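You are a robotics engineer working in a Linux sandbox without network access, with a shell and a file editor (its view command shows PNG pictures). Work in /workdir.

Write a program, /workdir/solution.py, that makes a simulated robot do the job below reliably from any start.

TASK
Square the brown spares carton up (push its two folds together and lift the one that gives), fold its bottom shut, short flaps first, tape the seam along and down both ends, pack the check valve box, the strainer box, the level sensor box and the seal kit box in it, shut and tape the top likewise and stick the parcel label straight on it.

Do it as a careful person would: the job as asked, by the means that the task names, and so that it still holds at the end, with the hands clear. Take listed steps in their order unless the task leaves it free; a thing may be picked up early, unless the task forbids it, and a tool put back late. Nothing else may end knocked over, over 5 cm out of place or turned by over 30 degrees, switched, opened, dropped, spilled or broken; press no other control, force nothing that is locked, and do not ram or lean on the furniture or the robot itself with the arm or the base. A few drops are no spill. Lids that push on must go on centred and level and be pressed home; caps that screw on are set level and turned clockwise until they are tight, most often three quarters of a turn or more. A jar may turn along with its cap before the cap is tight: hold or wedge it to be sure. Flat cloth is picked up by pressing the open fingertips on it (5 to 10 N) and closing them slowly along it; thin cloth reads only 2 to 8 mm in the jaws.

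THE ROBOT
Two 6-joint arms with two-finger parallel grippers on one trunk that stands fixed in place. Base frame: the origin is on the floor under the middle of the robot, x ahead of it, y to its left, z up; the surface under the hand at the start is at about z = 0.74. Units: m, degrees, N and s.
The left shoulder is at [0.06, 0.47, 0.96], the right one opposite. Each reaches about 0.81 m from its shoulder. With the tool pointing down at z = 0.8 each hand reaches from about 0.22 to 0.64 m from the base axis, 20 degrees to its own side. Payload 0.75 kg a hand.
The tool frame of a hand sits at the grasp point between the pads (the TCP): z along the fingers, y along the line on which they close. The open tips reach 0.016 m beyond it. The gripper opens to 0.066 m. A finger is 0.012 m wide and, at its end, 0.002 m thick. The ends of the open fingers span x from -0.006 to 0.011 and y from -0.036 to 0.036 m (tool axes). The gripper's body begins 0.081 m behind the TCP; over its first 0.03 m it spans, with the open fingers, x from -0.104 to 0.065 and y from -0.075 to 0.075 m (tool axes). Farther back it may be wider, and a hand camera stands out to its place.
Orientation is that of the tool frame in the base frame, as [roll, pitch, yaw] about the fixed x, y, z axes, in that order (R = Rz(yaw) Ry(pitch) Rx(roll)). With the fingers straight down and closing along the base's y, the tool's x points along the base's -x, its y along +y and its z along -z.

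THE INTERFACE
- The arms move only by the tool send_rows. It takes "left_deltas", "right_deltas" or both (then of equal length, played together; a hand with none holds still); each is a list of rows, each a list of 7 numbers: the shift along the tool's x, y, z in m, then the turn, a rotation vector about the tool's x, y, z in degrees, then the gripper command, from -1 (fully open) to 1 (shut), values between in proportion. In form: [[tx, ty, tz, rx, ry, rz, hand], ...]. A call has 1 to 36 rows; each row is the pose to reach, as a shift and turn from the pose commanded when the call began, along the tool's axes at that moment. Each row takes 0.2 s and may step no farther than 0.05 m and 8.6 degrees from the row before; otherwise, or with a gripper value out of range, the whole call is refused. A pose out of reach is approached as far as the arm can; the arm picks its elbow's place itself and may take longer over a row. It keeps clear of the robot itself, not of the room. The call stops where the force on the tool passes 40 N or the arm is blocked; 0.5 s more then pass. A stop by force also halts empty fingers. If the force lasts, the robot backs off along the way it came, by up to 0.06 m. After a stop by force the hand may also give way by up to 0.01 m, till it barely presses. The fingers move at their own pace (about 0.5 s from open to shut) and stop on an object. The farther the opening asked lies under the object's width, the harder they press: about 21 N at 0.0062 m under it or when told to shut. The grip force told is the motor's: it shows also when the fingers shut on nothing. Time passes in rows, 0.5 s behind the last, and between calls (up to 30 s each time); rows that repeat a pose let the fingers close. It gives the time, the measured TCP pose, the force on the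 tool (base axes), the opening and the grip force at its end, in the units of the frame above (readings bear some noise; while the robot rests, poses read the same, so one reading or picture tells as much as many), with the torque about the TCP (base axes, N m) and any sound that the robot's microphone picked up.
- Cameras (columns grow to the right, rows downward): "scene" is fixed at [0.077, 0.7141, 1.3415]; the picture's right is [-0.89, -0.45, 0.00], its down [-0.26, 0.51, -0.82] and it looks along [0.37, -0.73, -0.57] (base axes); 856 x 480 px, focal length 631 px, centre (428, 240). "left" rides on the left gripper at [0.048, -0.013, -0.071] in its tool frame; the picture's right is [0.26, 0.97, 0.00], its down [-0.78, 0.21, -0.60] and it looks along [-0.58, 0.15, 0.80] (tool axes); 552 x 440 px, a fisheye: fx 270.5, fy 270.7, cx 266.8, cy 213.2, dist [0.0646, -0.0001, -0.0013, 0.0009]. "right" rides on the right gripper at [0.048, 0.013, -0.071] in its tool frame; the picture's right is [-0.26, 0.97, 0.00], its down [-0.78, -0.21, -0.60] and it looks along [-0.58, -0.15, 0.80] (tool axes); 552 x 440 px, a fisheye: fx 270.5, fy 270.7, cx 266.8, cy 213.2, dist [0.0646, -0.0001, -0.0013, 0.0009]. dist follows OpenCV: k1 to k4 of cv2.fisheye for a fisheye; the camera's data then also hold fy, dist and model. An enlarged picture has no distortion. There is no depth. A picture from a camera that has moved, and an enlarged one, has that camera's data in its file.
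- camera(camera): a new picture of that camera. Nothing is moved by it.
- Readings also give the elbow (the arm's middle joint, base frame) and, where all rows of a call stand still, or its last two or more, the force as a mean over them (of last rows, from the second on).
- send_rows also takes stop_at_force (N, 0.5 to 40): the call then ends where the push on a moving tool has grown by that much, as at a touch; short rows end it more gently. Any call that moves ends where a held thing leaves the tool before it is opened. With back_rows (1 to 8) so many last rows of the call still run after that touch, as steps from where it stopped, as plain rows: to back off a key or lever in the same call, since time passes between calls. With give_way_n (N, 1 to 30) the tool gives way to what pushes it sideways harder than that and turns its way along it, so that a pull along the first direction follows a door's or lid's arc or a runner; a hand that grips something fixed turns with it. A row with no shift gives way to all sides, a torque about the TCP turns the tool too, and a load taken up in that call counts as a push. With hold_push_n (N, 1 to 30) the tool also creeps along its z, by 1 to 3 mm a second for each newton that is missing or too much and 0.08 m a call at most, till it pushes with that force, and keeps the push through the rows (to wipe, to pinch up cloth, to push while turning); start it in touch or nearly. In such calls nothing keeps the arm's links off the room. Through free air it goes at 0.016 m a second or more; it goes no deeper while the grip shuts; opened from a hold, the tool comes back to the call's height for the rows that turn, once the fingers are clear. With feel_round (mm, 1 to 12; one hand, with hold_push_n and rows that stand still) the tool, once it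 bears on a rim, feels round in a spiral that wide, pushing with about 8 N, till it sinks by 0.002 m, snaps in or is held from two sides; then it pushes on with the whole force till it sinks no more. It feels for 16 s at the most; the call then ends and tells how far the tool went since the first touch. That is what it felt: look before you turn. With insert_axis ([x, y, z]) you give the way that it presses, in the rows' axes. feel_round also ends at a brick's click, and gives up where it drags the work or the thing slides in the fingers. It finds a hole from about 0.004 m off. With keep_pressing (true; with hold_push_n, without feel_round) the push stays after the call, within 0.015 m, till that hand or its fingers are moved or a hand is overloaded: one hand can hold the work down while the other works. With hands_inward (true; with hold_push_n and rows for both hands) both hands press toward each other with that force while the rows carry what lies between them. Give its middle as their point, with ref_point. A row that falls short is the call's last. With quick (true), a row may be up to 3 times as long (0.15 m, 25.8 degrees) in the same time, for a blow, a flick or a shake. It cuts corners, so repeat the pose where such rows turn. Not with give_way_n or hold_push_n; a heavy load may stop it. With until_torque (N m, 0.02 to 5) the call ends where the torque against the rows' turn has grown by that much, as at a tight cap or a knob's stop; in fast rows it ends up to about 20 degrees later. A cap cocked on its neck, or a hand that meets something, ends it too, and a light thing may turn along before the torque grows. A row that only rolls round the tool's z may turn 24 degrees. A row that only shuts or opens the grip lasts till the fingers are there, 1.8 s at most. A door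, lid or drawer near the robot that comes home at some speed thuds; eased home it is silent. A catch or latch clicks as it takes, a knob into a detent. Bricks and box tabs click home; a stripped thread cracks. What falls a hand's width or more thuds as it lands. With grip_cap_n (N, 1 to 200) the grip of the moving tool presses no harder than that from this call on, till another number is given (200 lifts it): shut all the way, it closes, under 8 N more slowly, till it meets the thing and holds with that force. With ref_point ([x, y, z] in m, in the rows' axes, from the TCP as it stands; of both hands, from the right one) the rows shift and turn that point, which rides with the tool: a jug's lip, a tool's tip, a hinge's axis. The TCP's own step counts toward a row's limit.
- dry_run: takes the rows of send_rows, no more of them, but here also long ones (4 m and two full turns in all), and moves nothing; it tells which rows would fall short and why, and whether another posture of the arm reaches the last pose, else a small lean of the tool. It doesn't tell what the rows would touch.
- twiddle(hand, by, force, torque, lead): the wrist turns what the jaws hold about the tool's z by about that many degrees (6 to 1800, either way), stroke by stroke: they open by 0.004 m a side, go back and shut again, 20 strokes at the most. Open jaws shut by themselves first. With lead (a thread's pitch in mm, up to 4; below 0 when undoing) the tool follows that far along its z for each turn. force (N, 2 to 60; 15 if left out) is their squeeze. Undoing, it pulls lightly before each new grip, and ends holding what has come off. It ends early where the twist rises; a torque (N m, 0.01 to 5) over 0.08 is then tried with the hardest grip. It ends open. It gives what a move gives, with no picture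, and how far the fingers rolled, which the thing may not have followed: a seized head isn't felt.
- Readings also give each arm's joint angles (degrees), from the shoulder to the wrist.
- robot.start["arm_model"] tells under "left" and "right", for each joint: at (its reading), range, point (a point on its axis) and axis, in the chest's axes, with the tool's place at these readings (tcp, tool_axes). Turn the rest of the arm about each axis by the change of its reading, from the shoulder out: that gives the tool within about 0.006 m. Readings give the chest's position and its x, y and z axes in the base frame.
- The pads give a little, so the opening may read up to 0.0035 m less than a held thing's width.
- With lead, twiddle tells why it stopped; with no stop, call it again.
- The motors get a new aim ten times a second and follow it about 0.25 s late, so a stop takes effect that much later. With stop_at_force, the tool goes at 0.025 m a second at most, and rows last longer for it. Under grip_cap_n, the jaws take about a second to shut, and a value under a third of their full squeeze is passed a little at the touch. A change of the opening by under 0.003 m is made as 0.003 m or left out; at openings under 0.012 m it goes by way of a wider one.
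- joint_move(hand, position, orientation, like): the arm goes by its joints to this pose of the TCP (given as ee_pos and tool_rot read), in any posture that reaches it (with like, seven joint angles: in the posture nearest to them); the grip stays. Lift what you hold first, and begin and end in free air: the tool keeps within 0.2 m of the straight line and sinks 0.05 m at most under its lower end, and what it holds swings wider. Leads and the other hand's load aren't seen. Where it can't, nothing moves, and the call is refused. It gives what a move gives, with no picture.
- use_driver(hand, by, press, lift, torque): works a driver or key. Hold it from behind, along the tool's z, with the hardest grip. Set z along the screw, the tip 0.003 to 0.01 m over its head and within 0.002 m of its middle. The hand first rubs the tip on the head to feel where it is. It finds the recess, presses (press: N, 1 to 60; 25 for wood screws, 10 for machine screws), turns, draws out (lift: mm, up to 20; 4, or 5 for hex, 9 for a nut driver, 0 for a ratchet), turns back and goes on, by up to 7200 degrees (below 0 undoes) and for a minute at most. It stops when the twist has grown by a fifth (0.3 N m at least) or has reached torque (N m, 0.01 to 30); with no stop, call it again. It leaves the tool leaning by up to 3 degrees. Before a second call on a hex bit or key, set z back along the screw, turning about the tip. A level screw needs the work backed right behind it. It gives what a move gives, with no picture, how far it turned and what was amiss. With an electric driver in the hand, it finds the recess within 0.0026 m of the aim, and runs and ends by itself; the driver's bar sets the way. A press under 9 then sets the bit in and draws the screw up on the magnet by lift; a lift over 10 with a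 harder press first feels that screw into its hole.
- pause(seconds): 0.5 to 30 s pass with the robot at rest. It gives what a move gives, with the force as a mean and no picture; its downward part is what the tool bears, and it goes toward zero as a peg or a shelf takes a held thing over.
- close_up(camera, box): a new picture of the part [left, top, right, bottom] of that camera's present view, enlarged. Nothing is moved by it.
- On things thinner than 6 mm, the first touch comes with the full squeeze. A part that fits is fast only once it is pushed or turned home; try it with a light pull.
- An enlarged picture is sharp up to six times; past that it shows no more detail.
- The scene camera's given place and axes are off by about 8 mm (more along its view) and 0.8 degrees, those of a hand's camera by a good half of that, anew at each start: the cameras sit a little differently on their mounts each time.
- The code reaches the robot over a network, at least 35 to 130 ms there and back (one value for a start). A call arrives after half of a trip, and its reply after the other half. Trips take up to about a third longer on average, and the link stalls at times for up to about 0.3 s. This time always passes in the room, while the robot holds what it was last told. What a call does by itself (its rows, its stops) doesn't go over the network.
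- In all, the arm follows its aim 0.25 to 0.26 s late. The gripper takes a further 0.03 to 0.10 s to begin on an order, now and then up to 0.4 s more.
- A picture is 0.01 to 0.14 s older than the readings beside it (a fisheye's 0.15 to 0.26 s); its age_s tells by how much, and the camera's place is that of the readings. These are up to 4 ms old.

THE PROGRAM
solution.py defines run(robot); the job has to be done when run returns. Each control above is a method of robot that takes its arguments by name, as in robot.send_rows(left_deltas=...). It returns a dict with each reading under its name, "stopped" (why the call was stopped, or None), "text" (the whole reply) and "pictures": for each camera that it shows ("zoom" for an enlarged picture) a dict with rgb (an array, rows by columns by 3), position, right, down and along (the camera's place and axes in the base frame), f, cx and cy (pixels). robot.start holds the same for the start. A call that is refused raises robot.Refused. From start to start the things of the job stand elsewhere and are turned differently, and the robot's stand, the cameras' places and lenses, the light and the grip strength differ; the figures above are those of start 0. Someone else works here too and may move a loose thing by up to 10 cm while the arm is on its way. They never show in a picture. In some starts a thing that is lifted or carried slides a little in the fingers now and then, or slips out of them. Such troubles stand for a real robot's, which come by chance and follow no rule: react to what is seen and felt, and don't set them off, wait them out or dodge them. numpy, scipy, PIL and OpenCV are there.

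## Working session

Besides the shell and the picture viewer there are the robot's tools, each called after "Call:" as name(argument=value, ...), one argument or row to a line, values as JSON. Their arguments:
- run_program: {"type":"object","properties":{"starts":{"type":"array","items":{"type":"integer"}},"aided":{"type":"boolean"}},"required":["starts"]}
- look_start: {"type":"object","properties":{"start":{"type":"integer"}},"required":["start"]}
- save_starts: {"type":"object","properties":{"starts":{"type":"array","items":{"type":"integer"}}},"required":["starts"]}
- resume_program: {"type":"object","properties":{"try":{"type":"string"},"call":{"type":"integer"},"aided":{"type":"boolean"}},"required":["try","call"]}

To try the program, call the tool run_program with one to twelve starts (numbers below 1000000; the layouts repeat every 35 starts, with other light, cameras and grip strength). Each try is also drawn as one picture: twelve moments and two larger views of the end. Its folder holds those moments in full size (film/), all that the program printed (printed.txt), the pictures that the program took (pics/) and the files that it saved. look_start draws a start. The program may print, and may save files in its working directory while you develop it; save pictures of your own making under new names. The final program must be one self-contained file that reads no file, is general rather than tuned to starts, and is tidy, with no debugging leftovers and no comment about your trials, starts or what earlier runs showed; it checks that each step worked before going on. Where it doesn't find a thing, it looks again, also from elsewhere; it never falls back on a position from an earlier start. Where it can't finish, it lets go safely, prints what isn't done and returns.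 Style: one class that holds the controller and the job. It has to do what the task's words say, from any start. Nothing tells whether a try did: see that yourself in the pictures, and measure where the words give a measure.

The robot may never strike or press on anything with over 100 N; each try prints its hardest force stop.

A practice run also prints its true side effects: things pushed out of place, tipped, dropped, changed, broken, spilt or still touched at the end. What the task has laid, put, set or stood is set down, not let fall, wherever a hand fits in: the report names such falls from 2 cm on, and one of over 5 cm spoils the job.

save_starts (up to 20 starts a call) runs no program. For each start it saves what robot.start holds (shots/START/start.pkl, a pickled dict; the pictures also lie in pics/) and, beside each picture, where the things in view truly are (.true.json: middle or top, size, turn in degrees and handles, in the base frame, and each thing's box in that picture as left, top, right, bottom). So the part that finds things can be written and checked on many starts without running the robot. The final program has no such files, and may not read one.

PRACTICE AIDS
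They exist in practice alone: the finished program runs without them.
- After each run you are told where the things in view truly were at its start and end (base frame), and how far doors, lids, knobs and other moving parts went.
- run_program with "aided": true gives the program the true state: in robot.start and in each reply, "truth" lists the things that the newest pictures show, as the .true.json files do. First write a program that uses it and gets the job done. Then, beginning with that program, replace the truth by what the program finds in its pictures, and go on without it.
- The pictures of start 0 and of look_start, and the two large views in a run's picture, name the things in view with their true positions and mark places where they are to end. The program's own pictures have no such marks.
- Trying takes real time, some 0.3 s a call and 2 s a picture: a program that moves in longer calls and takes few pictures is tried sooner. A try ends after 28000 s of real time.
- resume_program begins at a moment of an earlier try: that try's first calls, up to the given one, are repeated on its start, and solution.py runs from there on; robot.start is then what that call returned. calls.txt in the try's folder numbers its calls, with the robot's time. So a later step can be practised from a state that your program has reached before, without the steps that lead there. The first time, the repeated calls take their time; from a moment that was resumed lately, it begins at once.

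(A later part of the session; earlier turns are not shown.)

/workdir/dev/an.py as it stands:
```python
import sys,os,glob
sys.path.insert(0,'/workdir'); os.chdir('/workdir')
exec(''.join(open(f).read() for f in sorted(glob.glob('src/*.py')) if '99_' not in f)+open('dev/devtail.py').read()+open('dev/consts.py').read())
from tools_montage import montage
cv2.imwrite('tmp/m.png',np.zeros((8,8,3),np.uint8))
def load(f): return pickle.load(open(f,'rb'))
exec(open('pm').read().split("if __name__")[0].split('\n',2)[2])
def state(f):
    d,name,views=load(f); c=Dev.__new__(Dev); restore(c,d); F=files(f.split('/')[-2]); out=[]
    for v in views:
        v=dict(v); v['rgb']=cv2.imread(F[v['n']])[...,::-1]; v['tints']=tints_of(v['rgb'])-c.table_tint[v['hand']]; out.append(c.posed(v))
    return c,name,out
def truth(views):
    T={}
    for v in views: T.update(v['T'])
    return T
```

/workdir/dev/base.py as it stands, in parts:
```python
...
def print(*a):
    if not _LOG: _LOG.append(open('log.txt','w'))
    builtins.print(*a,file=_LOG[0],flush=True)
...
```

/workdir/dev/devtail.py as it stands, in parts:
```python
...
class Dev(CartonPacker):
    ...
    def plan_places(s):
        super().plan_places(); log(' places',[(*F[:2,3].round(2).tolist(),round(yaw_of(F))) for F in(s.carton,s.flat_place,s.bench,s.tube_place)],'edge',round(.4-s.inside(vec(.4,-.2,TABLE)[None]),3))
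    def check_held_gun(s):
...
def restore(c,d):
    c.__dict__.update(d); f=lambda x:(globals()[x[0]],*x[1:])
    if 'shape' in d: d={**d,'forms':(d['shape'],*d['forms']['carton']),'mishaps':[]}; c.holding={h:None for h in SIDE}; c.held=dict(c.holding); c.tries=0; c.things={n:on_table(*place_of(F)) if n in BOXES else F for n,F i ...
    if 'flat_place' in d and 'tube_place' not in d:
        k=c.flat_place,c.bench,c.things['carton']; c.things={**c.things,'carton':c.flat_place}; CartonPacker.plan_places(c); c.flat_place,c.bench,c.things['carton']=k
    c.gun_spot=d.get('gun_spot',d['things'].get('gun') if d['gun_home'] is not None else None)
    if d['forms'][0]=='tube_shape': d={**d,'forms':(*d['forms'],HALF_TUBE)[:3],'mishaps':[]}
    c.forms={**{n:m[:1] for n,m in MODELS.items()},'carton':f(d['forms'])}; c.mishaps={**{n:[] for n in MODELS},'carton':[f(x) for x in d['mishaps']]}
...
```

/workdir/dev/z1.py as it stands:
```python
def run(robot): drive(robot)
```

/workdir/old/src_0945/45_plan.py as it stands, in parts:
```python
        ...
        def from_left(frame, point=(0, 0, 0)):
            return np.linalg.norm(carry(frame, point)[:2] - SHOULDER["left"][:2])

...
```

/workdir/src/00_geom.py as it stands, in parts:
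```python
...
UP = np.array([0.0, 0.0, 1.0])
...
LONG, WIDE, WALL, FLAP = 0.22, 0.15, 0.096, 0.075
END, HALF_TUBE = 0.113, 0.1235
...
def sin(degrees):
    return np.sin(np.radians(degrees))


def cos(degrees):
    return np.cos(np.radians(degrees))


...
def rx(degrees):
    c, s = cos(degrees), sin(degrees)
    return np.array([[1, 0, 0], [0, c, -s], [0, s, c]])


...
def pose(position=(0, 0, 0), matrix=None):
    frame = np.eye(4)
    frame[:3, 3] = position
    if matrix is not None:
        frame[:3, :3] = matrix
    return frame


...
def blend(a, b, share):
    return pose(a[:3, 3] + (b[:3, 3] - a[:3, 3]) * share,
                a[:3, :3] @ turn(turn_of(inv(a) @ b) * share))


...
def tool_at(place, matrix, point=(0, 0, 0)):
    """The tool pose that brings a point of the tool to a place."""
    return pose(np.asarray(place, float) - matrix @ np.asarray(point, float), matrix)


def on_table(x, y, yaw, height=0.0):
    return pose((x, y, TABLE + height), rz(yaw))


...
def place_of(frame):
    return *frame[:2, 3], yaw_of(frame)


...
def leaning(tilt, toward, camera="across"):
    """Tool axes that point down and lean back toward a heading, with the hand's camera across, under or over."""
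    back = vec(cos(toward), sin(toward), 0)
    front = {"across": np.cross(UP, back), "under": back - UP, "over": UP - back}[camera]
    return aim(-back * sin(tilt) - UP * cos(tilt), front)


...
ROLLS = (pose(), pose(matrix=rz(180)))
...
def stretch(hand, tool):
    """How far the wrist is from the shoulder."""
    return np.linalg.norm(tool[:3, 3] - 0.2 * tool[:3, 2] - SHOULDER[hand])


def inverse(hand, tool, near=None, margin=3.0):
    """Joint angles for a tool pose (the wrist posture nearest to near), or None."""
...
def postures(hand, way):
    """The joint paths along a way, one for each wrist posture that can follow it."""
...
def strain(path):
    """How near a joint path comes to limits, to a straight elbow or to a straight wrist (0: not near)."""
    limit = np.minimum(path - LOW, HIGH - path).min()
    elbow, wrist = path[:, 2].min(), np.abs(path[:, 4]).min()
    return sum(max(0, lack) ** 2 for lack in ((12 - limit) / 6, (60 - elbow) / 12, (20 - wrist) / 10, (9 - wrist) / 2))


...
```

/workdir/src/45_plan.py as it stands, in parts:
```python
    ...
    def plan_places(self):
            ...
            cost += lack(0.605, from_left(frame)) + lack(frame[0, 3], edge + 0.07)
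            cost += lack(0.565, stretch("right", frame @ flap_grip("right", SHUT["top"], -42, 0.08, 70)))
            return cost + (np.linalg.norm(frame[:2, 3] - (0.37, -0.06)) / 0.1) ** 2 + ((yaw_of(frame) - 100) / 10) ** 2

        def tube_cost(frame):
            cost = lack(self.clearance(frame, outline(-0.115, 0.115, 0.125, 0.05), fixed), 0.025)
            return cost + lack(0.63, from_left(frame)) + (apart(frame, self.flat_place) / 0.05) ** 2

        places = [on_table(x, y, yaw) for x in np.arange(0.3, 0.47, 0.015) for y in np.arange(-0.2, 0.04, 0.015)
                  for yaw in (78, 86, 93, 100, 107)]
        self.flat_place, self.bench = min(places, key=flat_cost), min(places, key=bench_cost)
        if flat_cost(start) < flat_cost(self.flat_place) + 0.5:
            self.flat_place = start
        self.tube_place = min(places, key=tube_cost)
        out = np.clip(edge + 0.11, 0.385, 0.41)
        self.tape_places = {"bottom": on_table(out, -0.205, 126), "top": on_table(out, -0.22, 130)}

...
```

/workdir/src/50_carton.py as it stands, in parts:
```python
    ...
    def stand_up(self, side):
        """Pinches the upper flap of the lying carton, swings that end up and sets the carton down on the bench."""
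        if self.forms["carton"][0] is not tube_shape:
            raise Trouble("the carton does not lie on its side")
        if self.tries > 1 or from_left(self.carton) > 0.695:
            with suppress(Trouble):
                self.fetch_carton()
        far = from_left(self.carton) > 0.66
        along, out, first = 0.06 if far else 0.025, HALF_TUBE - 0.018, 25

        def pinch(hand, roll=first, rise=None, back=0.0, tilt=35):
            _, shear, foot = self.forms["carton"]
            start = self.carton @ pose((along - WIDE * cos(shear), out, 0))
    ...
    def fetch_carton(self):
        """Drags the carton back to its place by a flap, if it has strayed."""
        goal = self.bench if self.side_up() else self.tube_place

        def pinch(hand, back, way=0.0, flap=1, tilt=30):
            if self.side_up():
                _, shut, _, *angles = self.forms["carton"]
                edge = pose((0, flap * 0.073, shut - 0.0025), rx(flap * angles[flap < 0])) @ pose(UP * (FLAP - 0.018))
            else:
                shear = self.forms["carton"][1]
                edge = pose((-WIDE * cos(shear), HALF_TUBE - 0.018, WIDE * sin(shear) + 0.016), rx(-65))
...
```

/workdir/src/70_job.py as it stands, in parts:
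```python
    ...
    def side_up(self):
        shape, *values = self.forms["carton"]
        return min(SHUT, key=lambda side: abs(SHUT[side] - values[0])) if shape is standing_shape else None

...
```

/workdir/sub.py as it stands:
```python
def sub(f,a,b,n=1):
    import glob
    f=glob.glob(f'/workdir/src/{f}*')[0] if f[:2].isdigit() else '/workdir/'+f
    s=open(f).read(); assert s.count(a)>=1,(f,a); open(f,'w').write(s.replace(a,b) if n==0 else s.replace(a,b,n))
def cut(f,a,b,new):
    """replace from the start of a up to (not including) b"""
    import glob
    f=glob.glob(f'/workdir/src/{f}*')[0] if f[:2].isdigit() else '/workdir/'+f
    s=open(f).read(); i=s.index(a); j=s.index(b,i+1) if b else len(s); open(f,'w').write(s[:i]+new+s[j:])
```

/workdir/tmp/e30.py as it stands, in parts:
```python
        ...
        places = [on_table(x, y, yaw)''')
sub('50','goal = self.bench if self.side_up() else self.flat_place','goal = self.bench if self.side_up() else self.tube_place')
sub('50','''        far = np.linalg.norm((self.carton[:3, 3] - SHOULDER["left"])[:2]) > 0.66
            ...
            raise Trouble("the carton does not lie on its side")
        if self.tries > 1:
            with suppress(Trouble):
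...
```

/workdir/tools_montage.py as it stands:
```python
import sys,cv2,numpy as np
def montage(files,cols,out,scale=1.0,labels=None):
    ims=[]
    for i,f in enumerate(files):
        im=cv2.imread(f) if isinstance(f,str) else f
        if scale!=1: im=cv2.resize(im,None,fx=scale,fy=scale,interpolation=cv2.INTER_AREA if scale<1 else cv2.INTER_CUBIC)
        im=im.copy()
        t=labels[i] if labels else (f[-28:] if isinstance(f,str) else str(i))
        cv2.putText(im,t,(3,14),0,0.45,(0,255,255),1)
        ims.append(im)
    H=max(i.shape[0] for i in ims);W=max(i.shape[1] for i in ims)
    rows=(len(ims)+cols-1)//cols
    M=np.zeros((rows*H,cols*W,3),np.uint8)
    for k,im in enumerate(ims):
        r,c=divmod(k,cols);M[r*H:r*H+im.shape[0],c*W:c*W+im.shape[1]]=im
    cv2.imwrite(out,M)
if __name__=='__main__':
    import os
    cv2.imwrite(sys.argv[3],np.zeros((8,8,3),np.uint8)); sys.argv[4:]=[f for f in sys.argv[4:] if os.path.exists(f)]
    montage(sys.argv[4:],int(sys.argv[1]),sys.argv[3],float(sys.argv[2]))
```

View /workdir/runs/070_start123/film.png

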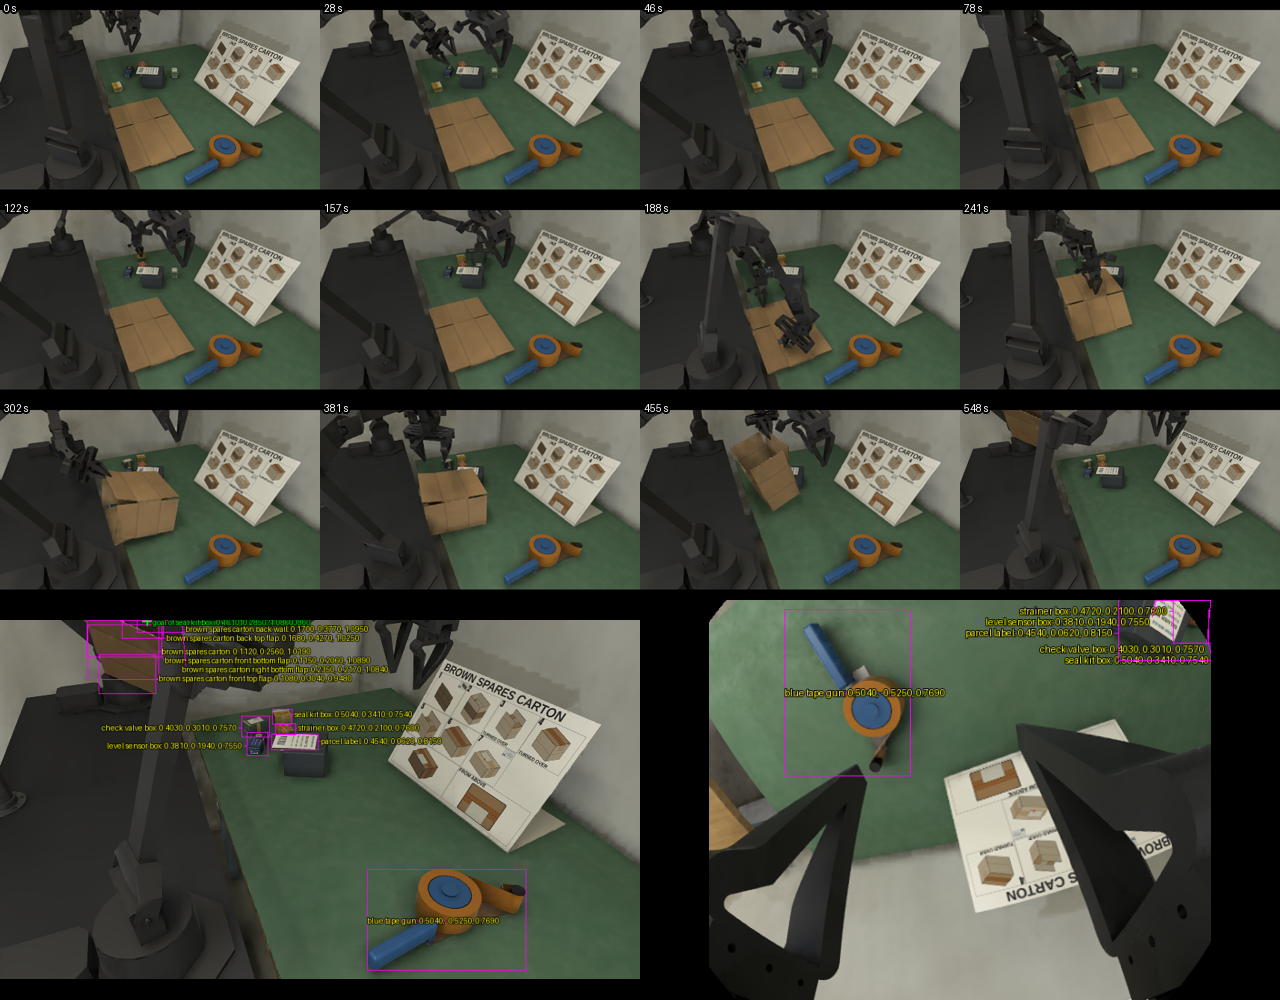

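```bash
cd /workdir && cat > tmp/a7.py <<'EOF'
exec(open('dev/an.py').read())
class R: 
    Refused=Exception
for f in ['runs/069_start123/state_square.pkl','runs/067_start89/state_square.pkl']:
  c=Dev.__new__(Dev); restore(c,load(f)); c.robot=R; c.tries=0
  print(np.round(place_of(c.carton),3),np.round(place_of(c.bench),3))
  for along,tilt in ((.06,43),(.06,50),(.085,50),(.085,60)):
    out,first=HALF_TUBE-.018,25
    def pinch(hand, roll=first, rise=None, back=0.0, tilt=35):
            _, shear, foot = c.forms["carton"]
            start = c.carton @ pose((along - WIDE * cos(shear), out, 0))
            share, height = 0, WIDE * sin(shear) + 0.016
            if rise is not None:
                share, height = min(roll / 90, 1) ** 1.5, (foot + out) * sin(roll) + WIDE * abs(cos(roll)) + rise
            spot = blend(start, c.bench @ pose((along, -WIDE / 2, 0)), share)
            return spot @ tool_at(UP * height, rx(roll - 90) @ leaning(tilt, 0, "over"), (0, 0, back))
    swing = [(roll, 0.03) for roll in np.linspace(first, 90, 8)]
    stations = [(first, None, 0.09), (), *swing, (90, 0), (90, 0, 0.08)]
    W=[pinch('left',*s,tilt=tilt) for s in stations]
    print(along,tilt,[round(stretch('left',w),2) for w in W],[[round(strain(p),1) for p in postures('left',[w@r for w in W])] for r in ROLLS])
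    print('   ',[inverse('left',w,None,-360).round()[:5].tolist() for w in W[1:5]], W[1][:3,3],W[2][:3,3])
EOF
export OMP_NUM_THREADS=1; timeout 200 python3 tmp/a7.py; ./pm 070_start123 3 0.7 148 157 158 161 171 175
```

```text
[ 0.304 -0.236 92.331] [  0.3    -0.065 100.   ]
0.06 43 [np.float64(0.46), np.float64(0.51), np.float64(0.5), np.float64(0.5), np.float64(0.5), np.float64(0.49), np.float64(0.49), np.float64(0.48), np.float64(0.48), np.float64(0.47), np.float64(0.46), np.float64(0.44)] [[], [0]]
    [[90.0, 46.0, 75.0, 84.0, -44.0], [88.0, 33.0, 80.0, -87.0, 43.0], [85.0, 27.0, 80.0, -73.0, 38.0], [81.0, 23.0, 81.0, -57.0, 35.0]] [ 0.1964 -0.1745  0.9082] [ 0.2208 -0.1479  1.0047]
0.06 50 [np.float64(0.43), np.float64(0.5), np.float64(0.48), np.float64(0.48), np.float64(0.48), np.float64(0.47), np.float64(0.47), np.float64(0.46), np.float64(0.45), np.float64(0.45), np.float64(0.44), np.float64(0.41)] [[], [0]]
    [[88.0, 44.0, 81.0, 70.0, -39.0], [86.0, 30.0, 85.0, 81.0, -35.0], [83.0, 25.0, 86.0, -84.0, 29.0], [79.0, 21.0, 87.0, -66.0, 25.0]] [ 0.1964 -0.1745  0.9082] [ 0.2208 -0.1479  1.0047]
0.085 50 [np.float64(0.41), np.float64(0.47), np.float64(0.46), np.float64(0.46), np.float64(0.45), np.float64(0.45), np.float64(0.45), np.float64(0.44), np.float64(0.43), np.float64(0.43), np.float64(0.42), np.float64(0.39)] [[], [np.float64(0.0)]]
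    [[88.0, 40.0, 89.0, 66.0, -41.0], [86.0, 26.0, 93.0, 77.0, -36.0], [82.0, 21.0, 94.0, -89.0, 29.0], [78.0, 16.0, 94.0, -71.0, 23.0]] [ 0.1954 -0.1495  0.9082] [ 0.2193 -0.123   1.0047]
0.085 60 [np.float64(0.37), np.float64(0.45), np.float64(0.44), np.float64(0.43), np.float64(0.43), np.float64(0.43), np.float64(0.42), np.float64(0.42), np.float64(0.41), np.float64(0.4), np.float64(0.39), np.float64(0.36)] [[], []]
    [[85.0, 39.0, 95.0, 42.0, -38.0], [82.0, 24.0, 99.0, 51.0, -30.0], [79.0, 19.0, 100.0, 59.0, -21.0], [75.0, 15.0, 101.0, 69.0, -13.0]] [ 0.1954 -0.1495  0.9082] [ 0.2193 -0.123   1.0047]
[ 0.413 -0.126 91.287] [ 0.39  -0.035 93.   ]
0.06 43 [np.float64(0.35), np.float64(0.42), np.float64(0.42), np.float64(0.44), np.float64(0.45), np.float64(0.47), np.float64(0.48), np.float64(0.5), np.float64(0.52), np.float64(0.53), np.float64(0.52), np.float64(0.51)] [[], [np.float64(0.1)]]
    [[75.0, 31.0, 105.0, 52.0, -37.0], [71.0, 19.0, 103.0, 67.0, -28.0], [67.0, 15.0, 99.0, -87.0, 19.0], [63.0, 14.0, 95.0, -43.0, 16.0]] [ 0.3062 -0.0633  0.9093] [ 0.329  -0.0498  1.0056]
0.06 50 [np.float64(0.32), np.float64(0.4), np.float64(0.41), np.float64(0.42), np.float64(0.44), np.float64(0.45), np.float64(0.47), np.float64(0.48), np.float64(0.5), np.float64(0.52), np.float64(0.51), np.float64(0.49)] [[], []]
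    [[72.0, 31.0, 108.0, 34.0, -37.0], [68.0, 18.0, 106.0, 44.0, -24.0], [65.0, 15.0, 103.0, 61.0, -12.0], [60.0, 13.0, 99.0, -34.0, 6.0]] [ 0.3062 -0.0633  0.9093] [ 0.329  -0.0498  1.0056]
0.085 50 [np.float64(0.3), np.float64(0.38), np.float64(0.39), np.float64(0.4), np.float64(0.42), np.float64(0.44), np.float64(0.45), np.float64(0.47), np.float64(0.48), np.float64(0.5), np.float64(0.49), np.float64(0.48)] [[], []]
    [[71.0, 28.0, 114.0, 30.0, -39.0], [67.0, 14.0, 112.0, 39.0, -24.0], [63.0, 11.0, 108.0, 50.0, -12.0], [59.0, 9.0, 104.0, -28.0, 3.0]] [ 0.3056 -0.0383  0.9093] [ 0.3283 -0.0248  1.0056]
0.085 60 [np.float64(0.28), np.float64(0.37), np.float64(0.38), np.float64(0.39), np.float64(0.41), np.float64(0.42), np.float64(0.44), np.float64(0.45), np.float64(0.47), np.float64(0.48), np.float64(0.47), np.float64(0.45)] [[], [np.float64(0.6)]]
    [[66.0, 28.0, 116.0, 7.0, -42.0], [62.0, 15.0, 114.0, 2.0, -27.0], [58.0, 11.0, 111.0, -15.0, -17.0], [54.0, 10.0, 107.0, -57.0, -12.0]] [ 0.3056 -0.0383  0.9093] [ 0.3283 -0.0248  1.0056]
```

View /workdir/tmp/m.png

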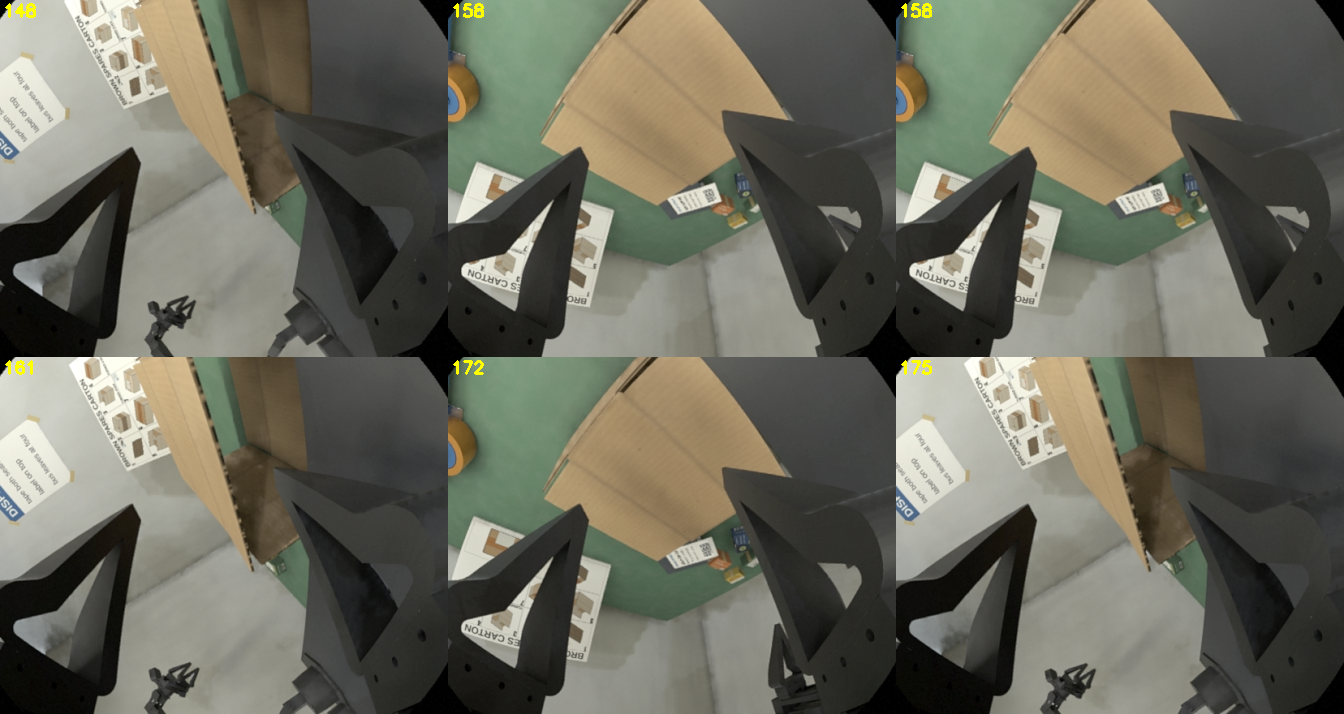

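```bash
cd /workdir && cat > tmp/e31.py <<'EOF'
from sub import *
sub('45','''        self.tube_place = min(places, key=tube_cost)
''','')
cut('45','        def tube_cost(frame):','        places = [on_table(x, y, yaw)','')
sub('50','goal = self.bench if self.side_up() else self.tube_place','goal = self.bench if self.side_up() else self.flat_place')
sub('50','if self.tries > 1 or from_left(self.carton) > 0.695:','if self.tries > 1:')
sub('50','''            return spot @ tool_at(UP * height''','''            spot[0, 3] = max(spot[0, 3], (0.23 + 0.13 * sin(roll)) * (rise is not None))
            return spot @ tool_at(UP * height''')
sub('50','''sets the carton down on the bench."""''','''sets the carton down on the bench.

        The lower corners swing toward the robot, so the carton is kept far enough from its plate.
        """''')
EOF
PYTHONPATH=. python3 tmp/e31.py; sed -n '/def plan_places/,/def work_area/p' src/45_plan.py | tail -14
python3 - <<'EOF'
s=open('/workdir/dev/devtail.py').read()
s=s.replace("s.bench,s.tube_place)]","s.bench)]")
a=s.index("    if 'flat_place' in d and 'tube_place'"); b=s.index("    c.gun_spot=d.get(")
s=s[:a]+s[b:]
open('/workdir/dev/devtail.py','w').write(s)
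EOF
export OMP_NUM_THREADS=1; timeout 550 ./mockall "0 21 1 33" "27 18 19 34" 2>&1 | cut -c1-200 | tail -90; ./mk dev/z1.py
```

```text
            cost = lack(self.clearance(frame, upright, fixed), 0.02) + lack(self.clearance(frame, turning, fixed), 0.02)
            cost += lack(0.605, from_left(frame)) + lack(frame[0, 3], edge + 0.07)
            cost += lack(0.565, stretch("right", frame @ flap_grip("right", SHUT["top"], -42, 0.08, 70)))
            return cost + (np.linalg.norm(frame[:2, 3] - (0.37, -0.06)) / 0.1) ** 2 + ((yaw_of(frame) - 100) / 10) ** 2

        places = [on_table(x, y, yaw) for x in np.arange(0.3, 0.47, 0.015) for y in np.arange(-0.2, 0.04, 0.015)
                  for yaw in (78, 86, 93, 100, 107)]
        self.flat_place, self.bench = min(places, key=flat_cost), min(places, key=bench_cost)
        if flat_cost(start) < flat_cost(self.flat_place) + 0.5:
            self.flat_place = start
        out = np.clip(edge + 0.11, 0.385, 0.41)
        self.tape_places = {"bottom": on_table(out, -0.205, 126), "top": on_table(out, -0.22, 130)}

    def work_area(self):
0 ok t=1172
21 ok t=1151
1 ok t=1137
33 ok t=1202
27 ok t=1139
18 ok t=1152
19 ok t=1236
34 ok t=1178

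 0 places [(0.31, -0.12, 105), (0.33, -0.09, 93), (0.34, -0.0, 100)] edge 0.19 tapet {r stand tape_sea: -4} 
 21 places [(0.49, -0.06, 89), (0.33, -0.05, 93), (0.36, -0.0, 100)] edge 0.22 splay {r strain look_at: 5} tapet {r stand tape_sea: -4} 
 1 places [(0.39, -0.07, 115), (0.38, -0.09, 93), (0.36, -0.05, 100)] edge 0.22 tapet {r stand tape_sea: -4} 
 33 places [(0.4, -0.14, 81), (0.32, -0.09, 100), (0.36, -0.05, 100)] edge 0.22 tapet {r stand tape_sea: -4} 
 27 places [(0.45, -0.12, 75), (0.33, -0.11, 93), (0.34, -0.02, 100)] edge 0.21 tapet {r stand tape_sea: -4} 
 18 places [(0.33, -0.2, 90), (0.3, -0.2, 93), (0.3, -0.06, 100)] edge 0.22 square {r gun square_u: 1} tapet {r stand tape_sea: -4} 
 19 places [(0.51, -0.12, 90), (0.41, -0.11, 93), (0.39, -0.03, 100)] edge 0.32 pack {l label drag_box: 1} tapet {r stand tape_sea: -4} 
 34 places [(0.47, -0.07, 79), (0.36, -0.06, 93), (0.38, -0.0, 100)] edge 0.27 square {r gun square_u: -7} tapet {r stand tape_sea: -4} 
```

```bash
cd /workdir; ./mk dev/z1.py; wc -l src/*.py solution.py; cat dev/z1.py
```

```text
   327 src/00_geom.py
   353 src/10_vision.py
   368 src/20_motion.py
    66 src/30_look.py
   154 src/35_find.py
    72 src/45_plan.py
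   302 src/50_carton.py
   175 src/55_boxes.py
   223 src/60_tape.py
    69 src/65_label.py
   145 src/70_job.py
     4 src/99_run.py
  2410 solution.py
  4668 total
def run(robot): drive(robot)
```

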